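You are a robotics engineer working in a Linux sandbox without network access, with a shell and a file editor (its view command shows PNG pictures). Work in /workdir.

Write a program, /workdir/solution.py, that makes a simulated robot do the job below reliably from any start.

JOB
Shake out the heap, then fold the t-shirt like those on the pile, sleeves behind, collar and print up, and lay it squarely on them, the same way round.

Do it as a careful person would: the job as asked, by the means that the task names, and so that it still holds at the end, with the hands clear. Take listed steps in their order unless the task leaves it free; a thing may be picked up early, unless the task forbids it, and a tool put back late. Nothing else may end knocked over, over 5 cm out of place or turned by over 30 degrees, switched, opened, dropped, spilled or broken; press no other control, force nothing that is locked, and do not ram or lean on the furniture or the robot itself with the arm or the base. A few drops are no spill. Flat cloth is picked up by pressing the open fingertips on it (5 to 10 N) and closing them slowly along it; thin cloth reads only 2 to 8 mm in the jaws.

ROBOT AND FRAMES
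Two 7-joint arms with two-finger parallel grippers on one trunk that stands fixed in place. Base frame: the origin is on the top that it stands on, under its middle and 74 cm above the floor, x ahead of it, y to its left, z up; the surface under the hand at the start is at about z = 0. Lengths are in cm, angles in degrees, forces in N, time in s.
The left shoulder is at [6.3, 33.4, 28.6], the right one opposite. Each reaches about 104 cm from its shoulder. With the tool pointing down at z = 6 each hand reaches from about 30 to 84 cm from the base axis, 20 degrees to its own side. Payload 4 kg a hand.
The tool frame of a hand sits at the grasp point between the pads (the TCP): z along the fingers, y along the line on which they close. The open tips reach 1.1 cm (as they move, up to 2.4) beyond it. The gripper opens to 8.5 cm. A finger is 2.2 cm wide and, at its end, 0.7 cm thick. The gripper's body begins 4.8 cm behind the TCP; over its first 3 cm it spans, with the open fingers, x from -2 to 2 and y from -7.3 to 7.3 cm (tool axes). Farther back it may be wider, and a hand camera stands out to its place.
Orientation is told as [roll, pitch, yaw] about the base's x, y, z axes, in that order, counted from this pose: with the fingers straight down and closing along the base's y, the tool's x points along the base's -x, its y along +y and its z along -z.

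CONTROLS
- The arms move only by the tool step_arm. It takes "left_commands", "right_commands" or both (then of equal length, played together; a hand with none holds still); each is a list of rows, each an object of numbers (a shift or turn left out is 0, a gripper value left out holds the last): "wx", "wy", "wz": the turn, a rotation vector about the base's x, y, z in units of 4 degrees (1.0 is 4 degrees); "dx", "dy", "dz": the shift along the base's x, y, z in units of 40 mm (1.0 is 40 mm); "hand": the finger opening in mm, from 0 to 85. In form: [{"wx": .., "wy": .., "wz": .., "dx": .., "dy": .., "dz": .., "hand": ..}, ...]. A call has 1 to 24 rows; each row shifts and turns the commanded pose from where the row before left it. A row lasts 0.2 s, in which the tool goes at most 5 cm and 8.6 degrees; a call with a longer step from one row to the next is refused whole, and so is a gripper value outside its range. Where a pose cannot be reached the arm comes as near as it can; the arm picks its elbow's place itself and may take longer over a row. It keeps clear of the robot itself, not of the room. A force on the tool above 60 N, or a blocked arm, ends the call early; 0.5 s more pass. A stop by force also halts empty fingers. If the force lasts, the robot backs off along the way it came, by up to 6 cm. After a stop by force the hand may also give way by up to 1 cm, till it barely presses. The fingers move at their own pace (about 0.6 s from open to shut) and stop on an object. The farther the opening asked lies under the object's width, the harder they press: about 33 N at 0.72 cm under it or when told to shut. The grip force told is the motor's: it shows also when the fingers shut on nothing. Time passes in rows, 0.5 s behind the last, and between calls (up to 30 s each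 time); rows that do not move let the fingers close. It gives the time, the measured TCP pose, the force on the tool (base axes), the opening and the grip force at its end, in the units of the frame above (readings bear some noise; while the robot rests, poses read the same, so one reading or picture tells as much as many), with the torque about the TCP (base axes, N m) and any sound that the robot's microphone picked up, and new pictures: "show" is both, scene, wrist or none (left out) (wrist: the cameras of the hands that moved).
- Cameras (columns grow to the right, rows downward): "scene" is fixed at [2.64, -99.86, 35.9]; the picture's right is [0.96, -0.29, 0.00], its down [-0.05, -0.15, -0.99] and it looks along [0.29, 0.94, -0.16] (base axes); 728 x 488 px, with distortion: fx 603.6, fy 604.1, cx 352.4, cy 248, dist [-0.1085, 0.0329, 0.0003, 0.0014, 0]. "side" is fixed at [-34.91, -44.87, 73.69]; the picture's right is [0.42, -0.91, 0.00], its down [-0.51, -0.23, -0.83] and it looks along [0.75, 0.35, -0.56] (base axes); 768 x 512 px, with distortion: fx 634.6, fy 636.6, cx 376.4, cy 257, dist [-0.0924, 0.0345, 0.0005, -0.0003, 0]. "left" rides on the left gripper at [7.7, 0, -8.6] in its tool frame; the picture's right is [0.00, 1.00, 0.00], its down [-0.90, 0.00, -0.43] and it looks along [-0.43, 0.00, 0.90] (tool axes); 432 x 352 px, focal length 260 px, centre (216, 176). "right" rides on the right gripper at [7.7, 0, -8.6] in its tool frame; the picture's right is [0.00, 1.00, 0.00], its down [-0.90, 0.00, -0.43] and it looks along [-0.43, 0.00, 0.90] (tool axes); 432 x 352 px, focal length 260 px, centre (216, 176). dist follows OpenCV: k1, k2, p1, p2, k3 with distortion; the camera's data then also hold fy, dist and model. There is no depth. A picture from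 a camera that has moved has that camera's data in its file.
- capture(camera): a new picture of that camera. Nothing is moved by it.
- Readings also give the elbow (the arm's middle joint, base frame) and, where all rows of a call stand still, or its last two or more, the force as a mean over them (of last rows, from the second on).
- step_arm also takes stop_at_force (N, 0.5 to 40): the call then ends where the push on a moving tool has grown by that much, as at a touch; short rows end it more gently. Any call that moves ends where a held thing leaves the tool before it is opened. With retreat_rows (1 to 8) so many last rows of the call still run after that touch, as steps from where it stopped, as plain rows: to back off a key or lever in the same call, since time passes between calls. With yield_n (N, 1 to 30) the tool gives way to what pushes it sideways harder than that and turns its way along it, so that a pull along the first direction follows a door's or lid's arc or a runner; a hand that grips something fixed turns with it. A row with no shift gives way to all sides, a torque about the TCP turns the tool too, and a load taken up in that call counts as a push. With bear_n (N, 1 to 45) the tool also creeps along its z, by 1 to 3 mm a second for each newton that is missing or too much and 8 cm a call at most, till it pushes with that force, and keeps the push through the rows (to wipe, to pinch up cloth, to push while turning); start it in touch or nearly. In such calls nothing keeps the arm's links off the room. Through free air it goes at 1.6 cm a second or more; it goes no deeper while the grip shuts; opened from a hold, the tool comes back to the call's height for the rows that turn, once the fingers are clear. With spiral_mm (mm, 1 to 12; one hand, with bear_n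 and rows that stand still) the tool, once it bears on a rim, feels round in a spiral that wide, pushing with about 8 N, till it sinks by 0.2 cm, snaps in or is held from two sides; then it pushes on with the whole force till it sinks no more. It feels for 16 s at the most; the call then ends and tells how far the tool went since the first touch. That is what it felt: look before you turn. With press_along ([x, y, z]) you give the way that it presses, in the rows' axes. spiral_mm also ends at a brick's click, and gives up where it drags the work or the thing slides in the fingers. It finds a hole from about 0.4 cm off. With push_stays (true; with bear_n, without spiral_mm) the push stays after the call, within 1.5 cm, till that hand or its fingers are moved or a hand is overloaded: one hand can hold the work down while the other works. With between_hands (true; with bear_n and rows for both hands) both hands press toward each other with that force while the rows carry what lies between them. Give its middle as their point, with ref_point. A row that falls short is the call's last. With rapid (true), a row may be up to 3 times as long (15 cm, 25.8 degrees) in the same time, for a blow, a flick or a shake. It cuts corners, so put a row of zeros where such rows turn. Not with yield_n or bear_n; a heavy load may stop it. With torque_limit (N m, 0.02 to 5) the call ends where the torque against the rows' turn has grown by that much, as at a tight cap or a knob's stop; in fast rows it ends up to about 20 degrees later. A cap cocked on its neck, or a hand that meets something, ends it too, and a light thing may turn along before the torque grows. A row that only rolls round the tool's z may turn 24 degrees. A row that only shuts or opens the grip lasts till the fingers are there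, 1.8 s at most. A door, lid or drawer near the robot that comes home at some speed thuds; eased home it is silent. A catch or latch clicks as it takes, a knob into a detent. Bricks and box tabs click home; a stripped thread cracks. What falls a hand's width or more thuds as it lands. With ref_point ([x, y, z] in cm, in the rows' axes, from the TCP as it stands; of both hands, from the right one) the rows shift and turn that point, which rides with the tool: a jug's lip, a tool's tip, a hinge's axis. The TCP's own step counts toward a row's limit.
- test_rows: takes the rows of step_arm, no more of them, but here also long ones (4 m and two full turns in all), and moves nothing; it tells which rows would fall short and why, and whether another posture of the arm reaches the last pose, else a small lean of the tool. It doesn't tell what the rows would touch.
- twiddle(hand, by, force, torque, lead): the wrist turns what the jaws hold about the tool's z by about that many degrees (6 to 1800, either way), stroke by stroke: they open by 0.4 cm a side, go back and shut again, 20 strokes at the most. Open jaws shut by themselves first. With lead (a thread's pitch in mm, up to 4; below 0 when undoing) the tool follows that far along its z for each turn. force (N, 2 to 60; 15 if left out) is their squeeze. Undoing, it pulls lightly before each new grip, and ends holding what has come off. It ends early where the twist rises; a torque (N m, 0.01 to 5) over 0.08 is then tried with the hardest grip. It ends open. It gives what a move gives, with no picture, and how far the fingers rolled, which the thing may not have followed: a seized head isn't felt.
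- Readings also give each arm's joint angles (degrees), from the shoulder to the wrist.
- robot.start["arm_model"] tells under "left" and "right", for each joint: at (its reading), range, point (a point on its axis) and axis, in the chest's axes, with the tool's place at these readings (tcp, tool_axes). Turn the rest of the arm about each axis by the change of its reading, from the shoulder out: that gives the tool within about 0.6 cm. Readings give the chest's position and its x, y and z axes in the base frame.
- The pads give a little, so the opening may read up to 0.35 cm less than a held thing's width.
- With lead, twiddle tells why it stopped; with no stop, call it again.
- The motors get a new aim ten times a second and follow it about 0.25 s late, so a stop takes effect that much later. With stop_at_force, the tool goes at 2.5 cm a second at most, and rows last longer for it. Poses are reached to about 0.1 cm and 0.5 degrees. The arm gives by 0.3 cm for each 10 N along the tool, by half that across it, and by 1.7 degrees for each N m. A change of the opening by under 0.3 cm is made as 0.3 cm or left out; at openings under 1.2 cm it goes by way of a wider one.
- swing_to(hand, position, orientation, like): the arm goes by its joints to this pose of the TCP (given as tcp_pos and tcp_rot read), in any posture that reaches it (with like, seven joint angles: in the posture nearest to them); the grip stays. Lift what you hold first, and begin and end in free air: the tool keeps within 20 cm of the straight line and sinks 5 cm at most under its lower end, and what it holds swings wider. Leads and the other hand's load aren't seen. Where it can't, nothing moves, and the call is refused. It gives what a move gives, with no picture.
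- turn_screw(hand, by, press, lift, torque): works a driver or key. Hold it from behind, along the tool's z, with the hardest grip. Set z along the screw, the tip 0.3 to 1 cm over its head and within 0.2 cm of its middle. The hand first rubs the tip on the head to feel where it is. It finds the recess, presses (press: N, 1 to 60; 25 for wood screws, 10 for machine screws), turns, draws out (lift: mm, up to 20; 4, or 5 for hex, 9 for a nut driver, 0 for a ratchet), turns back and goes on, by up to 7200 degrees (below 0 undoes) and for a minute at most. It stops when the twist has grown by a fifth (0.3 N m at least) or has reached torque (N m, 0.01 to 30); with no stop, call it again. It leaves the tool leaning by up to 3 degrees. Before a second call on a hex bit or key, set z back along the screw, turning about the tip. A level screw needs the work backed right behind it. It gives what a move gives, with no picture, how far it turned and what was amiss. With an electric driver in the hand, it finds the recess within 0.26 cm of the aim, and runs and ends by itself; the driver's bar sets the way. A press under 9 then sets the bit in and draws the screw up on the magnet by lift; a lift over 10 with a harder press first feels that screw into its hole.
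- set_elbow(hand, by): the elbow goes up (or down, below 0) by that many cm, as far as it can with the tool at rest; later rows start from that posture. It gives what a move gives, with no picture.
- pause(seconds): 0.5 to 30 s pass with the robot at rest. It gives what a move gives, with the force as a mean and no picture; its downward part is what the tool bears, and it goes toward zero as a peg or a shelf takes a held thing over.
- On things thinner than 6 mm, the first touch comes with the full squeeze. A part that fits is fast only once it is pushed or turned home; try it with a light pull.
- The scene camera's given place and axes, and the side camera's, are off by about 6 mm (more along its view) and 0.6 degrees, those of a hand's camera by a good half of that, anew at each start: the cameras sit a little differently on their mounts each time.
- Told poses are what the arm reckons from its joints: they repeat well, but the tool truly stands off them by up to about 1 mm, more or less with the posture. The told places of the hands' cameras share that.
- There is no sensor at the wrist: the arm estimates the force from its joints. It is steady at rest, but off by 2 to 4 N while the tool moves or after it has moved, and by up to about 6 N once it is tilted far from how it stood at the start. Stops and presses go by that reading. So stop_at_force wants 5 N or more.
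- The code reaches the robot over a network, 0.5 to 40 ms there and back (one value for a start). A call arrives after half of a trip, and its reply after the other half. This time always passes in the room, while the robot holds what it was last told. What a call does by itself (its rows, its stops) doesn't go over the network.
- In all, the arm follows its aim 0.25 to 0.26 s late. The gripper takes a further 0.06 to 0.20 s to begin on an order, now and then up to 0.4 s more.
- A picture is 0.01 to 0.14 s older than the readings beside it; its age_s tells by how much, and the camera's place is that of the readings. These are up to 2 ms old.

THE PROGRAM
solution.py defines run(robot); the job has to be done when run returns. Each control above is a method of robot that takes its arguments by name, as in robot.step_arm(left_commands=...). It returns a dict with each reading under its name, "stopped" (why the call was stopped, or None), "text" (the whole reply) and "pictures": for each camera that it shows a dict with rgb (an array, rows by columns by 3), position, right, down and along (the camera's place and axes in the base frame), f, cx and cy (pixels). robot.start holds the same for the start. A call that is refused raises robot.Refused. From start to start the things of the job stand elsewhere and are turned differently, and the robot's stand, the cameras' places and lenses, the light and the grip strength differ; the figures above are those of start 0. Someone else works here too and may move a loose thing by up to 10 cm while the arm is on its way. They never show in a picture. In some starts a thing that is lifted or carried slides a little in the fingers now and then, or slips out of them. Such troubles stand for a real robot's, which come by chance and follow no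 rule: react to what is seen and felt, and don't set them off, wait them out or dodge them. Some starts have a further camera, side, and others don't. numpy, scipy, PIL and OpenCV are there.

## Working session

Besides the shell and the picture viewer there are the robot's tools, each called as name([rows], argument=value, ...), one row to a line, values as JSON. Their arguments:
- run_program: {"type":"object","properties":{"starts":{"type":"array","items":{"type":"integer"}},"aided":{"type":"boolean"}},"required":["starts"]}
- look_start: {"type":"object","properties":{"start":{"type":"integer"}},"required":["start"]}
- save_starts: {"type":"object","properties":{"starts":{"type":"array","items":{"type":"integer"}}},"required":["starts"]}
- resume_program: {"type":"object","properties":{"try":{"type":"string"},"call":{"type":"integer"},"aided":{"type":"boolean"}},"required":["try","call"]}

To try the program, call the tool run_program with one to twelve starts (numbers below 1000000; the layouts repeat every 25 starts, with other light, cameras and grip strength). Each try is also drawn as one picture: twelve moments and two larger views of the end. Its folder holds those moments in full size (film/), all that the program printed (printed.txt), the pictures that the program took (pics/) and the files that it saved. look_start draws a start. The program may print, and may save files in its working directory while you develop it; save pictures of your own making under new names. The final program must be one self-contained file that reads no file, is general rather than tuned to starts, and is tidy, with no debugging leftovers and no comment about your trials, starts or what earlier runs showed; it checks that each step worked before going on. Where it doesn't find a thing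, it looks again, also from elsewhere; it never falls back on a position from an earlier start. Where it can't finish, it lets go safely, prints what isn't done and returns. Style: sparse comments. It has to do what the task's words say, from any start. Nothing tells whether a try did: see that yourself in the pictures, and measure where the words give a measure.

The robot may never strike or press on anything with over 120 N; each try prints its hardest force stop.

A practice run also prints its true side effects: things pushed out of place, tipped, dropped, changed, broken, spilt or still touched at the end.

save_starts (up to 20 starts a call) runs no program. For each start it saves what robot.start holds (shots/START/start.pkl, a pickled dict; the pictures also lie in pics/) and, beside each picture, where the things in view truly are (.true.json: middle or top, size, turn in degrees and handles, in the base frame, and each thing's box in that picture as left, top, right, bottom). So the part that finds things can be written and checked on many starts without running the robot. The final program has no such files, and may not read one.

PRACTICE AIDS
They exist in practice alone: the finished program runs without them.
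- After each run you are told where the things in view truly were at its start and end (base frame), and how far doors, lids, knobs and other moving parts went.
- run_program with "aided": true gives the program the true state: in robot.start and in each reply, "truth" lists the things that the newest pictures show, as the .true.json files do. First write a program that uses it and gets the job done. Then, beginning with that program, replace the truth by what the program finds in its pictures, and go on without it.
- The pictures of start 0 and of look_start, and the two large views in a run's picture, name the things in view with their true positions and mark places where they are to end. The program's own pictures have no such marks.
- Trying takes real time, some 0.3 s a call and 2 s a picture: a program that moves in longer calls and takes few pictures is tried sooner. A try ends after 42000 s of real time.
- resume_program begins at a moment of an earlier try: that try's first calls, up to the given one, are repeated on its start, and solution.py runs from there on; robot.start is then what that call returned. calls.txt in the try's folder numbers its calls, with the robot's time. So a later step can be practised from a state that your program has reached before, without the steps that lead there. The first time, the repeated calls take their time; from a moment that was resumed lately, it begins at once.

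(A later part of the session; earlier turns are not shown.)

```bash
cd /workdir; cat src/c_vision.py src/d_shape.py
```

```text
# ---------------------------------------------------------------- pictures

def rays(pic, points):
    d = np.asarray(points, float) - pic["position"]
    depth = d @ pic["along"]
    near = np.maximum(depth, 1e-3)
    return d @ pic["right"] / near, d @ pic["down"] / near, depth


def project(pic, points):
    x, y, depth = rays(pic, points)
    r2 = x * x + y * y
    hidden = (depth < 1) | (r2 > 1.5)
    if "dist" in pic:
        k1, k2, p1, p2, k3 = pic["dist"]
        gain = 1 + k1 * r2 + k2 * r2 ** 2 + k3 * r2 ** 3
        x, y = (x * gain + 2 * p1 * x * y + p2 * (r2 + 2 * x * x),
                y * gain + p1 * (r2 + 2 * y * y) + 2 * p2 * x * y)
    u, v = pic["cx"] + pic["f"] * x, pic["cy"] + pic.get("fy", pic["f"]) * y
    return np.where(hidden, -9, u).astype("f4"), np.where(hidden, -9, v).astype("f4")


def sample(pic, image, points):
    """The image's values at a grid of points; NaN where they are out of view."""
    u, v = project(pic, points)
    return cv2.remap(image, u, v, cv2.INTER_LINEAR, borderMode=cv2.BORDER_CONSTANT, borderValue=[np.nan] * 4)


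def logs(rgb, blur=0.7):
    return np.log(cv2.GaussianBlur(rgb.astype("f4"), (0, 0), blur) + 6)


def tealness(lg):
    return np.minimum(lg[..., 1], lg[..., 2] + 0.12) - lg[..., 0] - 1.5 * np.maximum(lg[..., 2] - lg[..., 1] - 0.15, 0)


def yellowness(lg):
    return (lg[..., 0] + lg[..., 1]) / 2 - lg[..., 2]


def behind_fingers(x, y):
    return ((y > 0.1 + np.clip(np.abs(x) - 0.5, 0, 0.2)) & (np.abs(x) > 0.29)) | (y > 0.52)


def blocked(pic, room, poses, own=None):
    """Where the robot itself is in the picture."""
    height, width = pic["rgb"].shape[:2]
    mask = np.zeros((height, width), "u1")
    rods = Room.FIXED + list(room.bases.values())
    balls = [(c, r) for a, b, r in rods for c in np.linspace(a, b, int(np.linalg.norm(np.subtract(a, b)) / r) + 2)]
    for hand, p in poses.items():
        body = list(zip(room.arms[hand].body(p)[0][0], Arm.RADII + 1.0))
        balls += body[:3] if hand == own else body
    for centre, radius in balls:
        depth = rays(pic, centre)[2]
        u, v = project(pic, centre)
        if depth > radius and u != -9:
            reach = np.linalg.norm(centre - pic["position"])
            cv2.circle(mask, (int(u), int(v)), int(pic["f"] * radius * reach / depth ** 2), 1, -1)
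    if own:
        y, x = (np.mgrid[:height, :width] - np.array([pic["cy"], pic["cx"]])[:, None, None]) / pic["f"]
        bright = pic["rgb"].max(-1)
        dark = ndimage.binary_opening(bright < 0.62 * np.median(bright), iterations=2, border_value=1)
        mask |= ndimage.binary_dilation(dark & behind_fingers(x * 1.1, y + 0.06), iterations=7)
    return mask > 0


def find_table(pics):
    """Fits the table's outline: it is grey, and the wall and the floor around it are warmer in colour."""
    images = []
    for pic in pics:
        lg = logs(pic["rgb"], 0.9)
        lg[(tealness(lg) > 0.15) | (lg.max(-1) < np.log(40))] = np.nan
        images.append(lg[..., 0] - lg[..., 2] + 0.25 * lg[..., 1])
        images.append(lg[..., 0] - lg[..., 2])

    def steps(angle, wall, side, lengthwise, far):
        frame = Frame((0, 0), angle)
        grid = np.stack(np.meshgrid(wall, side, indexing="ij"), -1)
        points = np.dstack([frame.world(grid), np.zeros(grid.shape[:2])])
        total = 0
        for pic, image in zip(pics, images[(0 if far else 1)::2]):
            seen = sample(pic, image, points)
            seen = seen if lengthwise else seen.T
            total = total + np.nan_to_num(np.clip(seen[2:] - seen[:-2], -0.15, 0.15))
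        return np.pad(total, ((1, 1), (0, 0)))

    grid = np.arange(-130.0, 130.5)
    depth, length = (int(s) for s in TABLE_SIZE)
    best = (-np.inf,)
    for angle in np.arange(-75, 76, 1.5):
        ends = np.cumsum(ndimage.maximum_filter1d(steps(angle, grid, grid, True, False), 1, 0), 1)
        sides = np.cumsum(steps(angle, grid, grid, False, False), 1)
        u, v = np.meshgrid(np.arange(150, 130 + depth), np.arange(135, 125 + length), indexing="ij")
        edges = [ends[u, v] - ends[u, v - length], ends[u - depth, v - length] - ends[u - depth, v],
                 sides[v, u] - sides[v, u - depth], sides[v - length, u - depth] - sides[v - length, u]]
        score = sum(ndimage.uniform_filter(np.sign(e) * np.abs(e) ** 0.8, 3) for e in edges)
        i = np.unravel_index(score.argmax(), score.shape)
        best = max(best, (score[i], angle, grid[u[i]], grid[v[i]]))
    _, rough, wall, side = best
    offsets = wall + np.arange(-6, 6, 0.4)
    fits = []
    for angle in rough + np.arange(-2.5, 2.6, 0.5):
        score = steps(angle, offsets, side - np.arange(2, length - 2), True, True).sum(1)
        fits.append((score.max(), angle, offsets[score.argmax()]))
    _, angle, wall = max(fits)
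    return Table(Frame((0, 0), angle).world([wall, side]), angle)


class View:
    """A picture with its colours set against the table's grey: where cloth is, and where the print."""

    def __init__(self, pic, room, poses, own=None):
        self.pic = pic
        hidden = blocked(pic, room, poses, own)
        lg = logs(pic["rgb"], 0.5)
        grid = np.stack(np.meshgrid(*(-np.arange(3, s - 2, 1.5) for s in TABLE_SIZE)), -1)
        grey = sample(pic, np.where((hidden | (tealness(lg) > 0.15))[..., None], np.nan, lg),
                      np.dstack([room.table.world(grid), np.zeros(grid.shape[:2])])).reshape(-1, 3)
        grey = grey[np.isfinite(grey[:, 0])]
        if len(grey) > 40:
            lg = lg - np.median(grey - grey.mean(1, keepdims=True), axis=0).astype("f4")
        teal = tealness(lg)
        level = np.median(teal[teal > 0.3]) if (teal > 0.3).sum() > 50 else 0.6
        teal = np.clip(teal / np.clip(0.75 * level, 0.35, 0.6), 0, 1)
        lit = lg.max(-1) > np.log(26)
        sun = self.print_in(lg, teal > 0.5)
        whole = ndimage.binary_closing((teal > 0.5) | sun, iterations=4)
        holes = ndimage.binary_fill_holes(whole) & ~whole & ndimage.binary_dilation(sun, iterations=25)
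        rim = (whole | holes) & ndimage.binary_dilation(sun | holes, iterations=7)
        self.layers = np.dstack([np.maximum(teal * lit, rim), sun, lg[..., 1]]).astype("f4")
        self.layers[hidden & (self.layers[..., 0] < 0.7)] = np.nan

    @staticmethod
    def print_in(lg, teal):
        """The warm patches that lie in teal; strong yellow may also lie at its edge."""
        labels, count = ndimage.label((lg[..., 0] - lg[..., 2] > 0.35) & (lg[..., 0] > np.log(45)))
        index = np.arange(count + 1)
        ring = np.where(ndimage.maximum_filter(labels, 7) > 0, 0, ndimage.maximum_filter(labels, 11))
        share = np.bincount(ring.ravel(), teal.ravel(), count + 1) / (np.bincount(ring.ravel(), None, count + 1) + 1)
        yellow = ndimage.mean((yellowness(lg) > 0.9) & (lg[..., 0] - lg[..., 1] < 0.35), labels, index)
        within = (index > 0) & (share > 0.62)
        beside = np.isin(index, labels[ndimage.binary_dilation(within[labels], iterations=6)])
        return (within | ((index > 0) & (yellow > 0.25) & (beside | (share > 0.2))))[labels]


class Chart:
    """What the views agree on, seen from above at the height z."""

    CELL = 0.25

    def __init__(self, views, table, z=0.4):
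        self.table, self.views, self.z = table, views, z
        grid = np.stack(np.meshgrid(*(-np.arange(-4, s + 4, self.CELL) for s in TABLE_SIZE), indexing="ij"), -1)
        self.xy = table.world(grid)
        points = np.dstack([self.xy, np.full(grid.shape[:2], z)])
        self.layers = np.array([sample(v.pic, v.layers, points) for v in views])
        known = np.isfinite(self.layers[..., 0])
        self.count = known.sum(0)
        self.on_table = table.inside(self.xy) > 0
        cloth = np.where(known, self.layers[..., 0], 1).min(0) > 0.5
        self.cloth = ndimage.binary_opening(cloth & (self.count > 0), iterations=1)
        self.sun = np.nan_to_num(self.layers[..., 1]).max(0) > 0.5

    def cells(self, xy):
        return (4 - self.table.local(xy)) / self.CELL

    def place(self, cells):
        return self.table.world(4 - np.asarray(cells, float) * self.CELL)

    def read(self, image, xy):
        cells = self.cells(xy)
        return ndimage.map_coordinates(image.astype("f4"), np.moveaxis(cells, -1, 0), order=1, mode="nearest")

    def blobs(self, mask, least):
        """The connected parts of at least so many square cm, largest first."""
        labels, count = ndimage.label(mask)
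        areas = np.bincount(labels.ravel())[1:] * self.CELL ** 2
        return [labels == i + 1 for i in np.argsort(-areas) if areas[i] >= least]

    def behind(self, pile):
        """Where the pile stands, or hides the table from one of the views."""
        eyes = [np.array(view.pic["position"]) for view in self.views]
        places = [self.xy] + [self.xy + (e[:2] - self.xy) * (pile.top - self.z) / (e[2] - self.z) for e in eyes]
        return np.min([pile.distance(xy) for xy in places], 0) < -1.5

    def middle(self, mask):
        return self.xy[mask].mean(0)

    def area(self, mask):
        return mask.sum() * self.CELL ** 2


class Pile(Frame):
    """The top shirt of the pile; u points at its collar."""

    def __init__(self, centre, angle, length, width, top):
        super().__init__(centre, angle)
        self.length, self.width, self.top = length, width, top

    def distance(self, xy):
        """How far points are outside the pile and its board."""
        out = np.abs(self.local(xy)) - [self.length / 2 + 3, self.width / 2 + 3]
        return np.linalg.norm(np.maximum(out, 0), axis=-1) + np.minimum(out.max(-1), 0)


def box_of(points, rough):
    """The rectangle that fits the points, with its u within 30 degrees of the rough bearing."""
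    fits = []
    for angle in rough + np.arange(-30, 30, 0.5):
        uv = Frame((0, 0), angle).local(points)
        low, high = np.percentile(uv, [1.5, 98.5], axis=0)
        fits.append((np.prod(high - low), angle))
    frame = Frame((0, 0), min(fits)[1])
    low, high = np.percentile(frame.local(points), [0.3, 99.7], axis=0)
    return Frame(frame.world((low + high) / 2), frame.angle), high - low


def read_pile(views, table, near):
    """Measures a folded shirt with its print up from two or more views, or gives None."""
    lines = []
    for view in views:
        chart = Chart([view], table, 4.0)
        suns = chart.blobs(ndimage.binary_opening(chart.sun & chart.cloth, iterations=5), 8)
        suns = [m for m in map(chart.middle, suns) if np.linalg.norm(m - near) < 16]
        if suns:
            lines.append((np.array(view.pic["position"]), unit(at(suns[0], 4.0) - view.pic["position"])))
    if len(lines) < 2:
        return None
    flat = [np.eye(3) - np.outer(d, d) for _, d in lines]
    sun = np.linalg.lstsq(sum(flat), sum(f @ p for f, (p, _) in zip(flat, lines)), rcond=None)[0]
    chart = Chart(views, table, sun[2] - 0.4)
    tops = [b for b in chart.blobs(ndimage.binary_fill_holes(chart.cloth), 200) if chart.read(b, sun[None])[0] > 0.5]
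    if not tops:
        return None
    top = ndimage.binary_opening(tops[0], iterations=4)
    box, (length, width) = box_of(chart.xy[top], bearing(chart.middle(top) - sun[:2]))
    if not (15 < width < 26 and 18 < length < 30 and chart.area(top) > 0.8 * length * width):
        return None
    # The box misses the rounded sides and the points of the collar.
    return Pile(box.world([0.45, 0]), box.angle, length + 1.1, width + 0.8, sun[2] + 0.5)


# ---------------------------------------------------------------- the shirt's outline

HALF_LENGTH, HALF_WIDTH = 21.7, 16.0
ARMPIT, SHOULDER, NECK = (4.1, 16.0), (18.1, 13.5), (21.7, 5.2)
PATTERN = [(-HALF_LENGTH, HALF_WIDTH), ARMPIT, (4.1, 21.0), (10.5, 24.5), SHOULDER, NECK, (19.8, 0.0)]


def mirrored(points):
    points = np.array(points, float)
    return np.vstack([points, points[::-1] * [1, -1]])


def along(points, step=1.0):
    points = np.array(points, float)
    knots = np.r_[0, np.cumsum(np.linalg.norm(np.diff(points, axis=0), axis=1))]
    t = np.linspace(0, knots[-1], int(knots[-1] / step) + 2)
    return np.stack([np.interp(t, knots, c) for c in points.T], 1)


class Shape:
    """A patch of cloth on a chart. Its outline runs counter-clockwise in steps of half a cm."""

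    def __init__(self, chart, mask):
        self.chart, self.mask = chart, ndimage.binary_fill_holes(mask)
        self.centre, self.area = chart.middle(self.mask), chart.area(self.mask)
        self.sun = chart.sun & self.mask
        depth = ndimage.distance_transform_edt(self.mask) - ndimage.distance_transform_edt(~self.mask)
        self.depth = ndimage.gaussian_filter((depth - 0.5 * np.sign(depth)) * chart.CELL, 1.0).astype("f4")
        rim = max(cv2.findContours(self.mask.astype("u1"), cv2.RETR_EXTERNAL, cv2.CHAIN_APPROX_NONE)[0], key=len)
        rim = ndimage.gaussian_filter1d(chart.place(rim[:, 0, ::-1]), 1.5, axis=0, mode="wrap")
        rim = rim if cv2.contourArea(rim.astype("f4"), True) > 0 else rim[::-1]
        self.outline = along(np.vstack([rim, rim[0]]), 0.5)[:-1]

    def inside(self, xy):
        """How far points lie inside the outline."""
        return self.chart.read(self.depth, np.atleast_2d(xy))

    def inset(self, point, direction, depth):
        """The place that lies so deep inside the edge which is met on going from the point in that direction."""
        line = point + np.arange(-5, 8, 0.1)[:, None] * direction
        within = self.inside(line) > 0
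        edges = np.flatnonzero(within[:-1] & ~within[1:])
        if not len(edges):
            raise Trouble("the cloth has no edge where one is expected")
        return line[edges[np.abs(edges - 50).argmin()]] + (0.05 - depth) * direction

    def has_moved(self, view, pile):
        """Whether a close view shows table where cloth was, or cloth where none was."""
        chart, eye = Chart([view], self.chart.table, self.chart.z), view.pic["position"]
        near = (np.linalg.norm(chart.xy - eye[:2], axis=-1) < 17) & (chart.count > 0) & ~chart.behind(pile)
        near &= rays(view.pic, np.dstack([chart.xy, np.zeros(near.shape)]))[1] < 0.06  # above the fingers
        xy = chart.xy[near & chart.cloth]
        deepest = np.max([self.inside(xy + (eye[:2] - xy) * z / eye[2]) for z in (0, 2, 4, 6, 9)], 0)
        return chart.area(near & ~chart.cloth & (self.depth > 2.2)) > 8 or chart.area(deepest < -2.2) > 15

    def corners(self, least=40):
        """The places along the outline where it turns outward, and by how much."""
        z = self.outline @ [1, 1j]
        turn = np.degrees(np.angle((np.roll(z, -7) - z) / (z - np.roll(z, 7))))
        peaks = np.flatnonzero((turn >= ndimage.maximum_filter1d(turn, 9, mode="wrap")) & (turn > least))
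        return peaks, turn

    def stitching(self, edge):
        """How plainly a dark seam runs inside a stretch of the outline."""
        inward = across(unit(edge[-1] - edge[0]))
        points = edge[:, None] + np.arange(0.25, 3.5, 0.125)[:, None] * inward
        best = 0.0
        for layer in self.chart.layers:
            shade = self.chart.read(layer[..., 2], points)
            dips = np.minimum(shade[:, :-10], shade[:, 10:]) - shade[:, 5:-5]
            dips = dips[np.isfinite(dips).all(1)]
            if len(dips) > len(edge) / 3:
                dips = ndimage.maximum_filter1d(ndimage.uniform_filter1d(dips, 7, axis=0), 3, axis=1)
                best = max(best, np.percentile(dips, 30, axis=0).max())
        return best

    def hems(self):
        """Edges that may be the hem, the likeliest first: a cost, a frame whose u points inward, the width."""
        peaks, turn = self.corners()
        found = []
        for i, j in itertools.permutations(peaks, 2):
            edge = np.roll(self.outline, -i, axis=0)[:(j - i) % len(self.outline) + 1]
            width = np.linalg.norm(edge[-1] - edge[0])
            if not (25 < width < 35 and len(edge) < 2.5 * width):
                continue
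            frame = Frame((edge[0] + edge[-1]) / 2, bearing(edge[-1] - edge[0]) + 90)
            bow = np.abs(frame.local(edge)[:, 0]).max()
            cost = (abs(width - 31) / 2 + bow / 2 + (abs(turn[i] - 75) + abs(turn[j] - 75)) / 60
                    + 2.5 * max(0, 1 - self.stitching(edge[4:-4]) / 0.04))
            found.append((cost, frame, width))
        return sorted(found, key=lambda f: f[0])

    def tip(self, index, depth=2.3):
        """A place to pinch just inside a corner."""
        corner = self.outline[index]
        near = self.chart.xy[self.mask]
        return corner + depth * unit(near[np.linalg.norm(near - corner, axis=1) < 4].mean(0) - corner)

    def fit(self, frame, points):
        """Moves the frame till the points (u, v) lie on the outline."""
        def placed(x):
            return Frame(frame.world(x[:2]), frame.angle + 3 * x[2])

        def off(x):
            return self.inside(placed(x).world(points)).astype(float)

        def slopes(x):
            return np.stack([(off(x + d) - off(x - d)) / 0.2 for d in 0.1 * np.eye(3)], 1)

        x = np.zeros(3)
        for scale in (2.0, 0.4):
            x = optimize.least_squares(off, x, slopes, loss="cauchy", f_scale=scale, max_nfev=25).x
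        return placed(x)

    def beyond(self, frame, polygon):
        """How far the cloth sticks out of a polygon (u, v)."""
        polygon = np.array(polygon, "f4")
        return max(-cv2.pointPolygonTest(polygon, (float(u), float(v)), True) for u, v in frame.local(self.outline))


class Spread:
    """How well an outline agrees with a flat shirt that has the given sides (1, -1) folded in to half a width."""

    def __init__(self, shape, guess, folded, half):
        edges, tops, limits, self.folded = [], [], [], folded
        for side in (1, -1):
            if side in folded:
                edge, top = [(-18, half - 1.2), (17, half)], [(20.3, half - 1)]
                limit = [(-HALF_LENGTH, half), (0, half), (7, half + 6), (14, half + 6), (20, half)]
            else:
                edge, top, limit = [(-18, HALF_WIDTH), (1, HALF_WIDTH)], [SHOULDER], PATTERN[:-2]
            edges.append(along(edge) * [1, side])
            tops.append(along(top + PATTERN[-2:], 0.5) * [1, side])
            limits.append((np.array(limit + PATTERN[-2:]) * [1, side])[::side])
        self.frame = shape.fit(guess, np.vstack(edges + tops))
        self.sides = {s: shape.inside(self.frame.world(e)) for s, e in zip((1, -1), edges)}
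        top = shape.inside(self.frame.world(np.vstack(tops)))
        self.hem = shape.inside(self.frame.world(along([(-HALF_LENGTH, 2 - half), (-HALF_LENGTH, half - 2)])))
        self.beyond = shape.beyond(self.frame, np.vstack(limits))
        off = np.concatenate([*self.sides.values(), top])
        self.misfit, self.missing = np.minimum(np.abs(off), 2.5).mean(), -off.min()
        self.good = (self.misfit < 0.65 + 0.15 * len(folded) and self.missing < 2.0 + 0.6 * len(folded)
                     and self.beyond < 2.5 and self.hem.min() > -3.5)
```

```bash
cd /workdir; grep -n "TABLE\|PILE" runs/039_start603/log.txt; tail -32 runs/039_start603/log.txt | cut -c1-330 | head -24; echo ======; grep -A14 "^HALVED" runs/039_start610/log.txt | head -50 | cut -c1-260; echo =====; grep -B3 -A3 "stopped" runs/039_start612/log.txt | grep -v stretch | cut -c1-420 | tail -8; echo ====; grep -B2 -A12 "stopped in row 7" runs/039_start614/log.txt | head -30| cut -c1-420
```

```text
1:TABLE [81.   3.8] -45.0
23:PILE [-22.3 -15.9] [-68.2  22.2  18.5   4.5]
#77 [1711s t=187.3] step_arm/9 look_at>bring>travel  l [35.6, 10.6, 40.1] F[-1.2, -1.3, -1.4] w8.51/0.0 q[54, -8, 13, 101, 5, 66, -12]
#78 [1714s t=192.9] step_arm/22 look_at>bring>travel  r [31.6, -24.6, 30.0] F[0.5, 0.6, 0.4] w8.51/0.1 q[1, -4, -15, 111, -1, 72, 2]
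#79 [1715s t=193.9] pause/0 shirt_at>look_at>settle  
#80 capture left look_at>view>picture
LOOK 3 area 1006 sun 24 at [39.7  3.8] views 1 hems [1.1, 5.3] open 0.67 top 4.2
FRAME (array([31.,  6.]), 285.0, 223)
#81 [1718s t=196.7] step_arm/9 approach>bring>travel  l [47.8, 22.7, 12.7] F[-0.3, -0.6, -0.3] w3.51/0.1 q[32, 30, 27, 106, -18, 48, -21]
#82 [1719s t=197.9] set_elbow/0 bring>travel>raise_elbow  l [47.8, 22.6, 12.7] F[-0.8, 0.1, -0.2] w3.51/0.0 q[24, 29, 15, 105, -10, 47, -30]
#83 [1721s t=201.2] step_arm/10 approach>bring>travel  r [21.7, 10.3, 12.7] F[0.5, -0.4, 0.4] w3.55/0.0 q[54, 35, -25, 98, 18, 52, -61]
#84 [1721s t=202.3] set_elbow/0 bring>travel>raise_elbow  r [21.7, 10.3, 12.7] F[0.6, 0.5, 0.4] w3.55/0.0 q[60, 33, -15, 98, 11, 50, -55]
#85 capture left <genexpr>>view>picture
#86 capture right <genexpr>>view>picture
MOVE hem {'l': ([47.8, 22.7, 2.7, 25.1], [40.9, 27.8, 3.0]), 'r': ([21.6, 10.4, 2.7, 25.1], [11.5, 19.9, 3.0])}
#87 [1727s t=203.7] step_arm/3 unfold>lay_by_hem>pinch  l [47.8, 22.7, 2.7] F[0.0, -0.1, -0.5] w3.51/0.1 q[21, 40, 11, 110, -14, 31, -26] | r [21.7, 10.4, 2.7] F[0.9, 0.2, 0.8] w3.55/0.0 q[62, 43, -12, 103, 14, 35, -57]
#88 [1753s t=205.2] step_arm/3 unfold>lay_by_hem>pinch  l [48.0, 22.6, 2.6] F[0.5, -2.1, 7.0] w0.37/23.3 q[21, 40, 11, 110, -14, 30, -26] | r [21.7, 10.4, 2.6] F[2.4, -0.3, 6.8] w0.33/22.7 q[63, 43, -11, 103, 14, 35, -57]
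#89 [1833s t=209.1] step_arm/13 lay_by_hem>_carry2>carry  l [52.5, -16.4, 46.6] F[-2.3, -0.5, -2.3] w0.33/22.1 q[51, 29, 10, 48, -8, 70, -57] | r [23.4, -24.5, 46.7] F[0.2, 0.0, -0.5] w0.3/22.8 q[18, -25, 24, 103, -23, 96, 15]
#90 [1929s t=213.5] step_arm/15 lay_by_hem>_carry2>carry  l [40.9, 27.7, 3.0] F[-0.6, -0.4, 0.0] w0.33/22.6 q[13, 34, 7, 124, -11, 22, -12] | r [11.5, 19.9, 3.0] F[0.1, -0.5, 0.4] w0.3/22.8 q[96, 43, 13, 124, 9, -20, -83]
#91 [1946s t=214.4] step_arm/1 unfold>lay_by_hem>release  l [40.9, 27.7, 3.0] F[-0.4, -0.3, 0.0] w3.0/0.1 q[13, 34, 7, 124, -11, 22, -12] | r [11.5, 20.0, 3.2] F[-0.3, -0.8, 1.9] w3.0/0.1 q[96, 43, 13, 124, 9, -20, -83]
#92 [1960s t=216.2] step_arm/3 unfold>lay_by_hem>release  l [40.9, 27.7, 13.1] F[0.5, -0.7, -1.4] w3.0/0.0 q[17, 21, 11, 119, -6, 41, -17] | r [11.4, 20.0, 13.0] F[-1.1, -1.2, -0.3] w3.0/0.0 q[95, 28, 11, 121, 9, -2, -81]
TROUBLE no place to look from < look_at<shirt_at<find_shirt
#93 [1990s t=234.2] pause/0 run>let_go>settle  
TROUBLE no place to look from < look_at<shirt_at<find_shirt
#94 [2020s t=252.6] pause/0 run>let_go>settle  
TROUBLE no place to look from < look_at<shirt_at<find_shirt
======
HALVED True (array([ 45.1, -14.4]), -49) [21.4 18.5 94.9] [-3.7  1. ]
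#99 [1378s t=202.2] step_arm/8 look_at>bring>travel  r [21.5, -39.0, 37.8] F[2.2, -0.4, -0.7] w8.51/0.2 q[-6, -32, 4, 115, 6, 83, -20]
#100 [1379s t=203.0] set_elbow/0 bring>travel>raise_elbow  r [21.6, -38.9, 37.8] F[2.1, 0.1, -1.6] w8.51/0.0 q[-6, -31, 4, 115, 6, 83, -20]
#101 [1380s t=204.0] pause/0 pile_at>look_at>settle  
#102 capture right look_at>view>picture
#103 [1382s t=205.9] step_arm/3 find_pile>pile_at>beside  r [27.0, -29.4, 37.8] F[1.9, -0.5, -0.2] w8.51/0.1 q[-8, -23, -17, 111, 1, 80, -38]
#104 [1383s t=206.9] pause/0 pile_at>beside>settle  
#105 capture right beside>view>picture
#106 [1385s t=209.3] step_arm/5 find_pile>pile_at>beside  r [16.0, -48.3, 37.9] F[0.6, -0.1, -0.5] w8.51/0.0 q[-4, -36, 25, 114, 14, 86, -4]
#107 [1386s t=210.3] pause/0 pile_at>beside>settle  
#108 capture right beside>view>picture
PILE [ 26.9 -41. ] [51.7 22.4 18.6  4.7]
TROUBLE no free way for the arms < travel<bring<approach<stack
#109 [1408s t=224.2] pause/0 run>let_go>settle  
#110 [1410s t=227.3] step_arm/8 look_at>bring>travel  l [42.9, -8.7, 35.9] F[0.1, 0.5, 0.0] w8.51/0.1 q[26, 29, -37, 66, 16, 77, 1]
--
HALVED True (array([ 45.5, -14.6]), -49) [21.1 18.4 94.7] [-3.7  0.9]
#115 [1416s t=234.1] step_arm/4 look_at>bring>travel  r [21.6, -38.5, 38.0] F[3.1, -1.6, -0.5] w8.51/0.1 q[6, -32, 6, 115, 10, 84, -30]
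#116 [1417s t=234.9] set_elbow/0 bring>travel>raise_elbow  r [21.6, -38.5, 37.9] F[2.2, -1.4, -0.2] w8.51/0.0 q[6, -32, 7, 115, 9, 84, -30]
#117 [1418s t=237.2] step_arm/8 look_at>bring>travel  l [30.4, 21.6, 30.0] F[-0.1, -0.4, 0.7] w8.51/0.0 q[34, -4, 9, 112, 1, 72, -1]
#118 [1419s t=238.2] pause/0 pile_at>look_at>settle  
#119 capture right look_at>view>picture
#120 [1421s t=240.2] step_arm/3 find_pile>pile_at>beside  r [27.1, -29.1, 37.9] F[3.1, 0.0, -0.7] w8.51/0.1 q[5, -22, -11, 110, 5, 81, -46]
#121 [1422s t=241.2] pause/0 pile_at>beside>settle  
#122 capture right beside>view>picture
#123 [1424s t=243.5] step_arm/5 find_pile>pile_at>beside  r [16.2, -47.9, 38.0] F[2.3, -0.4, -1.2] w8.51/0.1 q[8, -39, 25, 114, 18, 89, -15]
#124 [1425s t=244.5] pause/0 pile_at>beside>settle  
#125 capture right beside>view>picture
PILE [ 26.9 -41. ] [52.4 22.3 18.5  4.7]
#126 [1449s t=260.6] step_arm/10 approach>bring>travel  l [45.0, -2.2, 12.7] F[1.0, -0.6, -1.0] w3.47/0.1 q[40, 43, 14, 82, -29, 66, -56]
#127 [1452s t=263.7] step_arm/12 approach>bring>travel  r [33.6, -12.2, 12.5] F[1.1, 0.7, 0.6] w3.47/0.1 q[54, 14, 23, 136, -26, 17, 32]
--
HALVED True (array([ 43.3, -12. ]), -46) [21.3 19.  95.3] [-3.9  0.2]
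#149 [1803s t=302.9] step_arm/8 look_at>bring>travel  r [21.7, -38.5, 37.9] F[3.3, 0.5, 1.0] w8.51/0.0 q[-4, -31, 3, 115, 6, 84, -22]
#150 [1804s t=303.8] set_elbow/0 bring>travel>raise_elbow  r [21.7, -38.5, 37.9] F[3.3, 0.6, 0.9] w8.51/0.1 q[-4, -31, 3, 115, 6, 83, -22]
#151 [1805s t=304.8] pause/0 pile_at>look_at>settle  
#152 capture right look_at>view>picture
#153 [1807s t=306.7] step_arm/3 find_pile>pile_at>beside  r [27.2, -29.0, 37.9] F[0.7, 1.7, 0.3] w8.51/0.1 q[-6, -22, -17, 110, 2, 80, -40]
#154 [1807s t=307.7] pause/0 pile_at>beside>settle  
#155 capture right beside>view>picture
#156 [1810s t=310.0] step_arm/5 find_pile>pile_at>beside  r [16.2, -47.9, 37.9] F[3.5, 1.5, -0.3] w8.51/0.0 q[-2, -36, 24, 114, 15, 86, -6]
#157 [1811s t=311.0] pause/0 pile_at>beside>settle  
#158 capture right beside>view>picture
PILE [ 26.9 -41.1] [54.  22.5 18.6  4.5]
#159 [1835s t=326.8] step_arm/10 approach>bring>travel  l [42.0, 0.3, 12.5] F[-0.1, 0.6, 0.8] w3.56/0.2 q[38, 38, 11, 92, -29, 59, -58]
#160 [1837s t=329.9] step_arm/13 approach>bring>travel  r [31.6, -10.6, 12.6] F[2.9, -0.8, -0.5] w3.52/0.1 q[46, 14, 7, 135, -10, 18, 16]
#161 capture left <genexpr>>view>picture
--
HALVED True (array([ 43.4, -12.6]), -41) [21.5 20.  92.3] [-4.1  0.5]
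#181 [2240s t=354.4] step_arm/8 look_at>bring>travel  r [21.7, -38.6, 37.9] F[2.6, 1.9, 0.5] w8.51/0.0 q[32, -35, 14, 115, 18, 89, -48]
=====
#108 [1855s t=233.4] step_arm/16 turn_over>_carry2>carry  l [52.5, -6.0, 4.4] F[0.2, -0.4, 1.8] w0.21/43.0 q[37, 58, 3, 62, -11, 65, -78] | r [41.0, -12.4, 4.0] F[0.1, -0.3, 1.7] w0.36/42.8 q[60, 40, 11, 124, 60, 26, 100]
#109 [1887s t=234.6] step_arm/1 fold_collar>turn_over>release  l [52.5, -6.0, 4.4] F[0.7, -0.7, 1.5] w3.0/0.1 q[37, 58, 3, 62, -11, 66, -78] | r [41.0, -12.4, 4.0] F[-0.4, -0.8, 3.2] w2.96/0.0 q[60, 40, 11, 124, 60, 26, 100]
#110 [1916s t=235.7] step_arm/3 fold_collar>turn_over>release  l [52.5, -5.9, 14.4] F[1.3, -0.1, 0.4] w3.0/0.0 q[37, 52, 3, 56, -10, 77, -80] | r [40.9, -12.5, 14.0] F[-1.1, -1.3, -1.0] w2.96/0.1 q[52, 25, 1, 120, 46, 42, 119]
#111 [1925s t=237.6] step_arm/6 look_at>bring>travel stopped in row 6 (left hand): the arm was blocked (arm near the other arm); the commanded pose is now the measured one l [42.7, -7.6, 33.9] F[-0.1, 0.8, 2.7] w8.51/0.1 q[57, 38, 12, 47, 1, 100, -103]
#112 [1926s t=238.6] pause/0 bring>travel>settle  
#113 [1929s t=242.5] step_arm/16 look_at>bring>travel  l [25.1, 52.1, 30.0] F[-0.7, 0.3, 0.5] w8.51/0.0 q[-13, -6, 29, 113, 3, 72, -4]
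#114 [1931s t=246.5] step_arm/17 look_at>bring>travel  r [42.6, -6.6, 37.9] F[0.2, -0.1, -0.9] w8.51/0.0 q[37, 14, 12, 78, -14, 83, 65]
====
#130 [2213s t=270.0] step_arm/7 stack>_carry2>carry  l [17.2, -47.4, 20.0] F[0.6, 1.0, -1.8] w0.0/36.8 q[68, 63, -18, 33, -10, 62, 4] | r [19.4, -62.3, 20.5] F[0.1, -0.3, -1.5] w0.2/39.3 q[-52, 17, 20, 108, -7, 66, -1]
#131 capture scene _carry2>snap>picture
#132 [2273s t=272.2] step_arm/7 stack>_carry2>carry stopped in row 7 (left hand): the held thing left the tool; the commanded pose is now the measured one l [7.7, -50.5, 9.0] F[0.4, 0.4, -1.9] w0.0/29.2 q[69, 82, -31, 22, -18, 62, 31] | r [8.9, -65.4, 10.2] F[0.1, 2.0, -1.8] w0.2/39.1 q[-67, 29, 22, 116, -10, 48, 18]
#133 [2300s t=273.2] pause/0 _carry2>carry>settle  
TROUBLE stopped in row 7 (left hand): the held thing left the tool; the commanded pose is now the measured one < follow<carry<_carry2<stack
#134 [2329s t=274.2] pause/0 run>let_go>settle  
#135 [2393s t=276.3] step_arm/3 run>run>let_go stopped in row 3 (right hand): the force on the tool changed by as much as was asked; the commanded pose now lies on the row's line, as far along as the tool got r [8.9, -65.5, 7.8] F[-1.2, -1.0, 1.7] w0.2/39.0 q[-68, 32, 20, 117, -11, 44, 20]
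#136 [2447s t=278.2] step_arm/1 run>run>let_go  l [7.7, -50.5, 9.0] F[0.2, 0.5, -2.5] w3.48/0.1 q[69, 82, -31, 22, -18, 62, 31] | r [8.9, -65.6, 7.8] F[-1.7, -0.7, -1.6] w3.48/0.1 q[-68, 32, 20, 117, -11, 45, 20]
#137 [2466s t=279.3] step_arm/3 run>run>let_go  l [7.7, -50.4, 18.6] F[1.4, -0.5, -2.5] w3.48/0.1 q[71, 76, -29, 16, -17, 71, 24] | r [8.9, -65.4, 17.3] F[-2.6, 0.9, -3.6] w3.48/0.0 q[-65, 21, 24, 111, -6, 61, 15]
#138 [2469s t=284.0] step_arm/16 look_at>bring>travel  l [38.6, 9.3, 35.9] F[-0.2, 0.7, -2.7] w8.53/0.0 q[34, 3, -4, 95, 2, 68, -8]
#139 [2471s t=285.9] step_arm/6 look_at>bring>travel  r [25.1, -52.0, 30.0] F[-1.4, -0.1, -2.1] w8.53/0.0 q[-38, -4, 7, 112, 1, 72, 0]
#140 [2472s t=286.9] pause/0 shirt_at>look_at>settle  
#141 capture left look_at>view>picture
#142 capture scene search>view>picture
#143 capture right search>view>picture
#144 capture left search>view>picture
#145 capture side search>view>picture
```

```bash
cd /workdir; grep -B6 -A22 "^HALVED" runs/039_start601/log.txt | cut -c1-150; tail -5 runs/039_start601/calls.txt | cut -c1-200; cat dev/v2.py dev/r8.py
```

```text
#180 [2714s t=371.3] set_elbow/0 bring>travel>raise_elbow  r [50.2, -17.2, 37.7] F[0.1, 1.2, -1.0] w8.53/0.1 q[-2, 26, -23, 64, -4, 94, 101]
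#181 [2716s t=374.5] step_arm/13 look_at>bring>travel  l [30.5, 21.7, 29.9] F[-2.9, -1.0, -2.5] w8.53/0.1 q[76, -8, 46, 113, 6, 72, -8]
#182 [2716s t=375.3] set_elbow/0 bring>travel>raise_elbow  l [30.5, 21.6, 29.9] F[-2.6, -1.2, -2.4] w8.53/0.2 q[76, -8, 46, 113, 6, 72, -8]
#183 [2717s t=376.3] pause/0 shirt_at>look_at>settle  
#184 capture right look_at>view>picture
LOOK 9 area 384 sun 41 at [ 49.8 -11.4] views 1 hems [] open 0.26 top 3.7
HALVED True (array([ 50. , -11.3]), -31) [22.1 18.  96.7] [-2.7 -0.5]
#185 [2720s t=379.4] step_arm/8 look_at>bring>travel  r [30.2, -45.5, 37.8] F[-1.1, 0.7, -1.5] w8.53/0.0 q[-44, 3, -10, 92, -6, 96, 154]
#186 [2720s t=380.4] pause/0 pile_at>look_at>settle  
#187 capture right look_at>view>picture
#188 [2722s t=381.6] step_arm/3 find_pile>pile_at>beside  r [19.2, -46.5, 37.8] F[1.0, -0.6, -1.2] w8.53/0.0 q[-51, -8, 0, 102, -3, 98, 171]
#189 [2722s t=382.6] pause/0 pile_at>beside>settle  
#190 capture right beside>view>picture
#191 [2724s t=385.0] step_arm/5 find_pile>pile_at>beside  r [41.1, -44.7, 37.9] F[0.4, 0.6, -1.3] w8.53/0.1 q[-34, 15, -12, 77, -6, 98, 142]
#192 [2725s t=386.0] pause/0 pile_at>beside>settle  
#193 capture right beside>view>picture
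PILE [ 28.  -39.7] [38.5 22.3 18.4  4.9]
#194 [2740s t=396.6] step_arm/12 approach>bring>travel  l [45.1, 0.0, 12.6] F[-2.2, 0.9, 0.1] w3.51/0.0 q[60, 45, 48, 90, -48, 69, -52]
#195 [2741s t=399.4] swing_to/7 bring>travel>raise_elbow  l [45.1, 0.1, 12.6] F[-2.2, 0.4, -1.2] w3.51/0.0 q[32, 38, 1, 89, -17, 55, -76]
#196 [2744s t=403.9] step_arm/16 approach>bring>travel  r [45.0, -27.2, 25.6] F[-1.2, -1.8, -0.3] w3.51/0.0 q[2, 15, -1, 99, -7, 66, -3]
#197 [2747s t=408.4] step_arm/16 approach>bring>travel  r [37.2, -11.8, 12.6] F[-0.8, -1.0, -0.5] w3.51/0.1 q[41, 20, 13, 124, -18, 30, -137]
#198 capture left <genexpr>>view>picture
#199 capture right <genexpr>>view>picture
MOVE stack {'l': ([45.0, 0.1, 2.6, 54.8], [18.4, -38.6, 8.2]), 'r': ([37.1, -11.9, 2.7, -123.3], [25.5, -50.7, 8.9])}
#200 test_rows  stack>g>can_follow
CAN True
#201 [2754s t=409.7] step_arm/3 step>stack>pinch  l [45.2, -0.1, 3.0] F[-3.0, 0.1, 4.9] w3.65/0.8 q[32, 47, -1, 93, -19, 42, -72] | r [37.3, -12.0, 3.
#202 [2774s t=411.2] step_arm/3 step>stack>pinch  l [45.3, -0.1, 3.1] F[-1.4, 1.3, 7.4] w0.43/26.0 q[31, 47, -1, 93, -19, 42, -72] | r [37.3, -11.9, 3
#203 [2825s t=413.3] step_arm/7 stack>_carry2>carry  l [48.3, -2.4, 23.8] F[-1.9, -0.2, -2.5] w0.41/26.0 q[34, 35, 3, 71, -16, 74, -84] | r [40.8, -15
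220 433.8 s capture
221 436.9 s step_arm
222 439.5 s swing_to
223 440.5 s pause
224 440.5 s capture
MOST_MOVES=10
def where(job, tag):
    l, r = (job.rig.now(h) for h in HANDS); m = (l[:3] + r[:3]) / 2; F = Frame(m, bearing(l - r) - 90); t = job.rig.robot.truth; P = job.room.pile
    if t: log('WHERE', tag, 'hands', P.local(m), round(m[2], 1), round(wrap(F.angle - P.angle)), 'w', job.rig.width('left'), job.rig.width('right'), 'rel', *[np.r_[F.local(p), p[2]] for p in t['own_corners'] + [t['neck'], t['centre']]])
_carry = Hands.carry
CUTS = (11, 14, 16, 18)
def _carry2(self, ways, part=slice(1, None), step=4.8):
    if JOB[0].history[-1] != 'stack' or not INRUN: return _carry(self, ways, part, step)
    w = ways['right']; n = len(w); lo, hi, _ = part.indices(n); cuts = sorted({lo, hi} | {k for k in CUTS if lo < k < hi})
    for i, j in zip(cuts, cuts[1:]):
        _carry(self, ways, slice(i, j), step)
        snap(JOB[0], 'right', f'{START} {j}', ('side',) if 'side' in self.rig.robot.start['pictures'] and w[-1, 0] < 0 and j > 4 else ('scene',), 22); where(JOB[0], j)
Hands.carry = _carry2
def _rel(hands, r, *a):
    if JOB[0].history[-1] == 'stack': snap(JOB[0], 'right', 'released', ('scene',), 22); where(JOB[0], 'released')
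_wrap(Hands, 'release', _rel)
_wrap(Rig, 'can_follow', lambda r, ok, w: log('CAN', ok))
def run(robot):
    src = {202: ('016_start202', Frame((47.8, 2.8), 316))}[START]
    job = resumed(robot, src[0]); job.halved = True
    job.expect(src[1], mirrored([(-12, 11), (12, 11)]))
    job.places = Places(job.room, job.planner)
    job.step(); after(job)
```

```bash
cd /workdir; cp -r src src_v39; cat dev/ed.py; cat dev/load.py; cat dev/fake.py | head -80
```

```text
def sub(f,a,b):
    f='/workdir/src/'+f if '/' not in f else f
    s=open(f).read();assert s.count(a)==1,(f,a,s.count(a));open(f,'w').write(s.replace(a,b,1))
def cut(f,a,b,new):
    f='/workdir/src/'+f if '/' not in f else f
    s=open(f).read();i=s.index(a);j=s.index(b,i) if b else len(s);open(f,'w').write(s[:i]+new+s[j:])
import pickle,time,sys,json,glob,os
for f in sorted(glob.glob('/workdir/src/[a-y]_*.py')): exec(compile(open(f).read(),f,'exec'))
sys.path.insert(0,'/workdir/dev');from mont import mont
np.set_printoptions(precision=1, suppress=True, linewidth=200)
TB=pickle.load(open('/workdir/dev/tables.pkl','rb'))
def layout(i):
    s=pickle.load(open(f'/workdir/shots/{i}/start.pkl','rb'));T=Table(*TB[i]);room=Room(s,T)
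    pile=Pile((-22,-14),-45,21,17.6,4.);heap=None
    f=f'/workdir/runs/010_start{i}/layout.pkl'
    if os.path.exists(f): pile=Pile(*pickle.load(open(f,'rb'))[2])
    for f in glob.glob(f'/workdir/shots/{i}/pics/*.true.json'):
        for t in json.load(open(f))['things']:
            if 'folded' in t['name'] and t['centre'][2]>3: pile=Pile(t['centre'],t['yaw']+90,21,17.6,4.)
            if 'own_corners' in t: heap=t
    room.pile=pile
    return s,room,heap
# dry run without the simulator: python3 dev/fake.py START [v]
import sys,pickle,json,glob,numpy as np
N=int(sys.argv[1]);src=open('/workdir/solution.py').read().replace("if INRUN and 'start' in os.getcwd() else 0",f"if 0 else {N}").replace("def dump(name, obj): pickle","def dump(name, obj): return\ndef dump2(name, obj): pickle")
exec(compile(src,'solution.py','exec'))
if len(sys.argv)<3:
    _log=log
    def log(*a):
        if not str(a[0]).startswith('#'): _log(*a)
def disc(c,r): return np.array(c)+r*heading(np.arange(0,360,15)).T
class Fake:
    class Refused(Exception): pass
    def __init__(s):
        s.start=pickle.load(open(f'/workdir/shots/{N%25}/start.pkl','rb'));s.s=dict(s.start);s.s['stopped']=None;s.n=0
        T=[t for f in glob.glob(f'/workdir/shots/{N%25}/pics/*.true.json') for t in json.load(open(f))['things'] if 'own_corners' in t][0]
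        c=np.array(T['own_corners'])[2:,:2];s.F=Frame(c.mean(0),bearing(c[0]-c[1])+90);s.poly=[(0,12.3),(6,7),(9.5,0),(8,-9),(0,-12.3),(-6,-6),(-8,2),(-5,9)]
        f=f'/workdir/runs/010_start{N%25}/layout.pkl';s.pile=Pile(*pickle.load(open(f,'rb'))[2]) if os.path.exists(f) else Pile((-20,-15),-45,21,18,4);s.folded=set();s.seam=False;s.stacked=False
    def step_arm(s,**kw):
        for h in HANDS:
            rows=kw.get(h+'_commands',[]);assert len(rows)<=24
            for r in rows:
                d=np.array([r.get(k,0) for k in('dx','dy','dz')])*4;w=np.array([r.get(k,0) for k in('wx','wy','wz')])*4
                assert kw.get('rapid') or (np.linalg.norm(d)<=5 and np.linalg.norm(w)<=8.6),(d,w)
                s.s[h+'_tcp_pos']=list(s.s[h+'_tcp_pos']+d);s.s[h+'_tcp_rot']=list((Rotation.from_rotvec(w,degrees=True)*Rotation.from_euler('xyz',s.s[h+'_tcp_rot'],degrees=True)).as_euler('xyz',degrees=True))
                if 'hand' in r: s.s[h+'_width']=max(r['hand']/10,.3);s.s[h+'_finger_force']=30*(r['hand']==0)
        return dict(s.s)
    def pause(s,**k): return dict(s.s)
    set_elbow=swing_to=pause
    def test_rows(s,**k): return {}
    def capture(s,camera):
        if camera not in HANDS: return {'pictures':s.start['pictures']}
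        R=Rotation.from_euler('xyz',s.s[camera+'_tcp_rot'],degrees=True).as_matrix()@DOWN_POSE
        p=dict(position=s.s[camera+'_tcp_pos']+R@CAMERA_AT,right=R@CAMERA_AXES[0],down=R@CAMERA_AXES[1],along=R@CAMERA_AXES[2],f=260,cx=216,cy=176)
        im=np.full((352,432,3),140,'u1');y,x=np.mgrid[:352,:432];d=((x-216)/260)[...,None]*p['right']+((y-176)/260)[...,None]*p['down']+p['along']
        def fill(F,o,z,col):
            uv=F.local(p['position']+d*((z-p['position'][2])/np.minimum(d[...,2:],-1e-3)));m=np.zeros((800,800),'u1');cv2.fillPoly(m,[(np.array(o)*10+400).astype('i4')],1)
            im[cv2.remap(m,(uv[...,0]*10+400).astype('f4'),(uv[...,1]*10+400).astype('f4'),0)>0]=col
        if not s.stacked: fill(s.F,s.poly,.4,(60,140,140))
        if getattr(s,'sun',0) and not s.stacked: fill(s.F,disc((7,0),3.5),.4,(230,190,50))
        if s.seam: fill(s.F,mirrored([(-11.2,15.5),(-10.9,15.5)]),.4,(40,100,100))
        z=7 if s.stacked else 4;fill(s.pile,mirrored([(-10.5,8.8),(10.5,8.8)]),z,(60,140,140));fill(s.pile,disc((-4,0),3),z,(230,190,50));p['rgb']=im
        return {'pictures':{camera:p}}
Rig.safe_rows=lambda r,h,w:len(w)-1
FK=Fake();LAST=[0]
_wrap(Job,'expect',lambda j,r,f,*a:LAST.__setitem__(0,f))
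def _rel(hands,r,ways,*a):
    j=JOB[0];m=j.history[-1];s=FK;s.seam=False
    if m=='draw':
        w=list(ways.values())[0];P=s.F.world(s.poly);d=np.linalg.norm(P-w[0,:2],axis=1);P=P+np.clip(1.1-d/25,.15,1)[:,None]*(w[-1,:2]-w[0,:2]);s.F=Frame(P.mean(0),0);s.poly=cv2.convexHull(s.F.local(P).astype('f4'))[:,0]
    if m=='tips': s.F=LAST[0];s.poly=mirrored([(-13,16),(11,16),(17,23.5)]);s.seam=True
    if m=='hem': s.F=LAST[0];s.folded=set()
    if m.startswith('side'): s.folded.add(int(m[5:]))
    if m=='hem' or m.startswith('side'): s.poly=np.vstack([(np.array([(-21.7,9.2),(20,9.2),NECK,(19.8,0)] if k in s.folded else PATTERN[:3]+[(10,20),(14.5,18)]+PATTERN[4:])*[1,k])[::k] for k in(1,-1)])
    if m=='half': s.F=Frame(s.F.world((-1,0)),s.F.angle+180);s.poly=mirrored([(-.5,9.2),(20,9.2),NECK,(19.8,0)]);s.sun=True
    if m=='stack': s.stacked=True
_wrap(Hands,'release',_rel);MOST_MOVES=12;after=lambda j:0
run(FK);print(N,f'{time.time()-T0:.0f}s')
```

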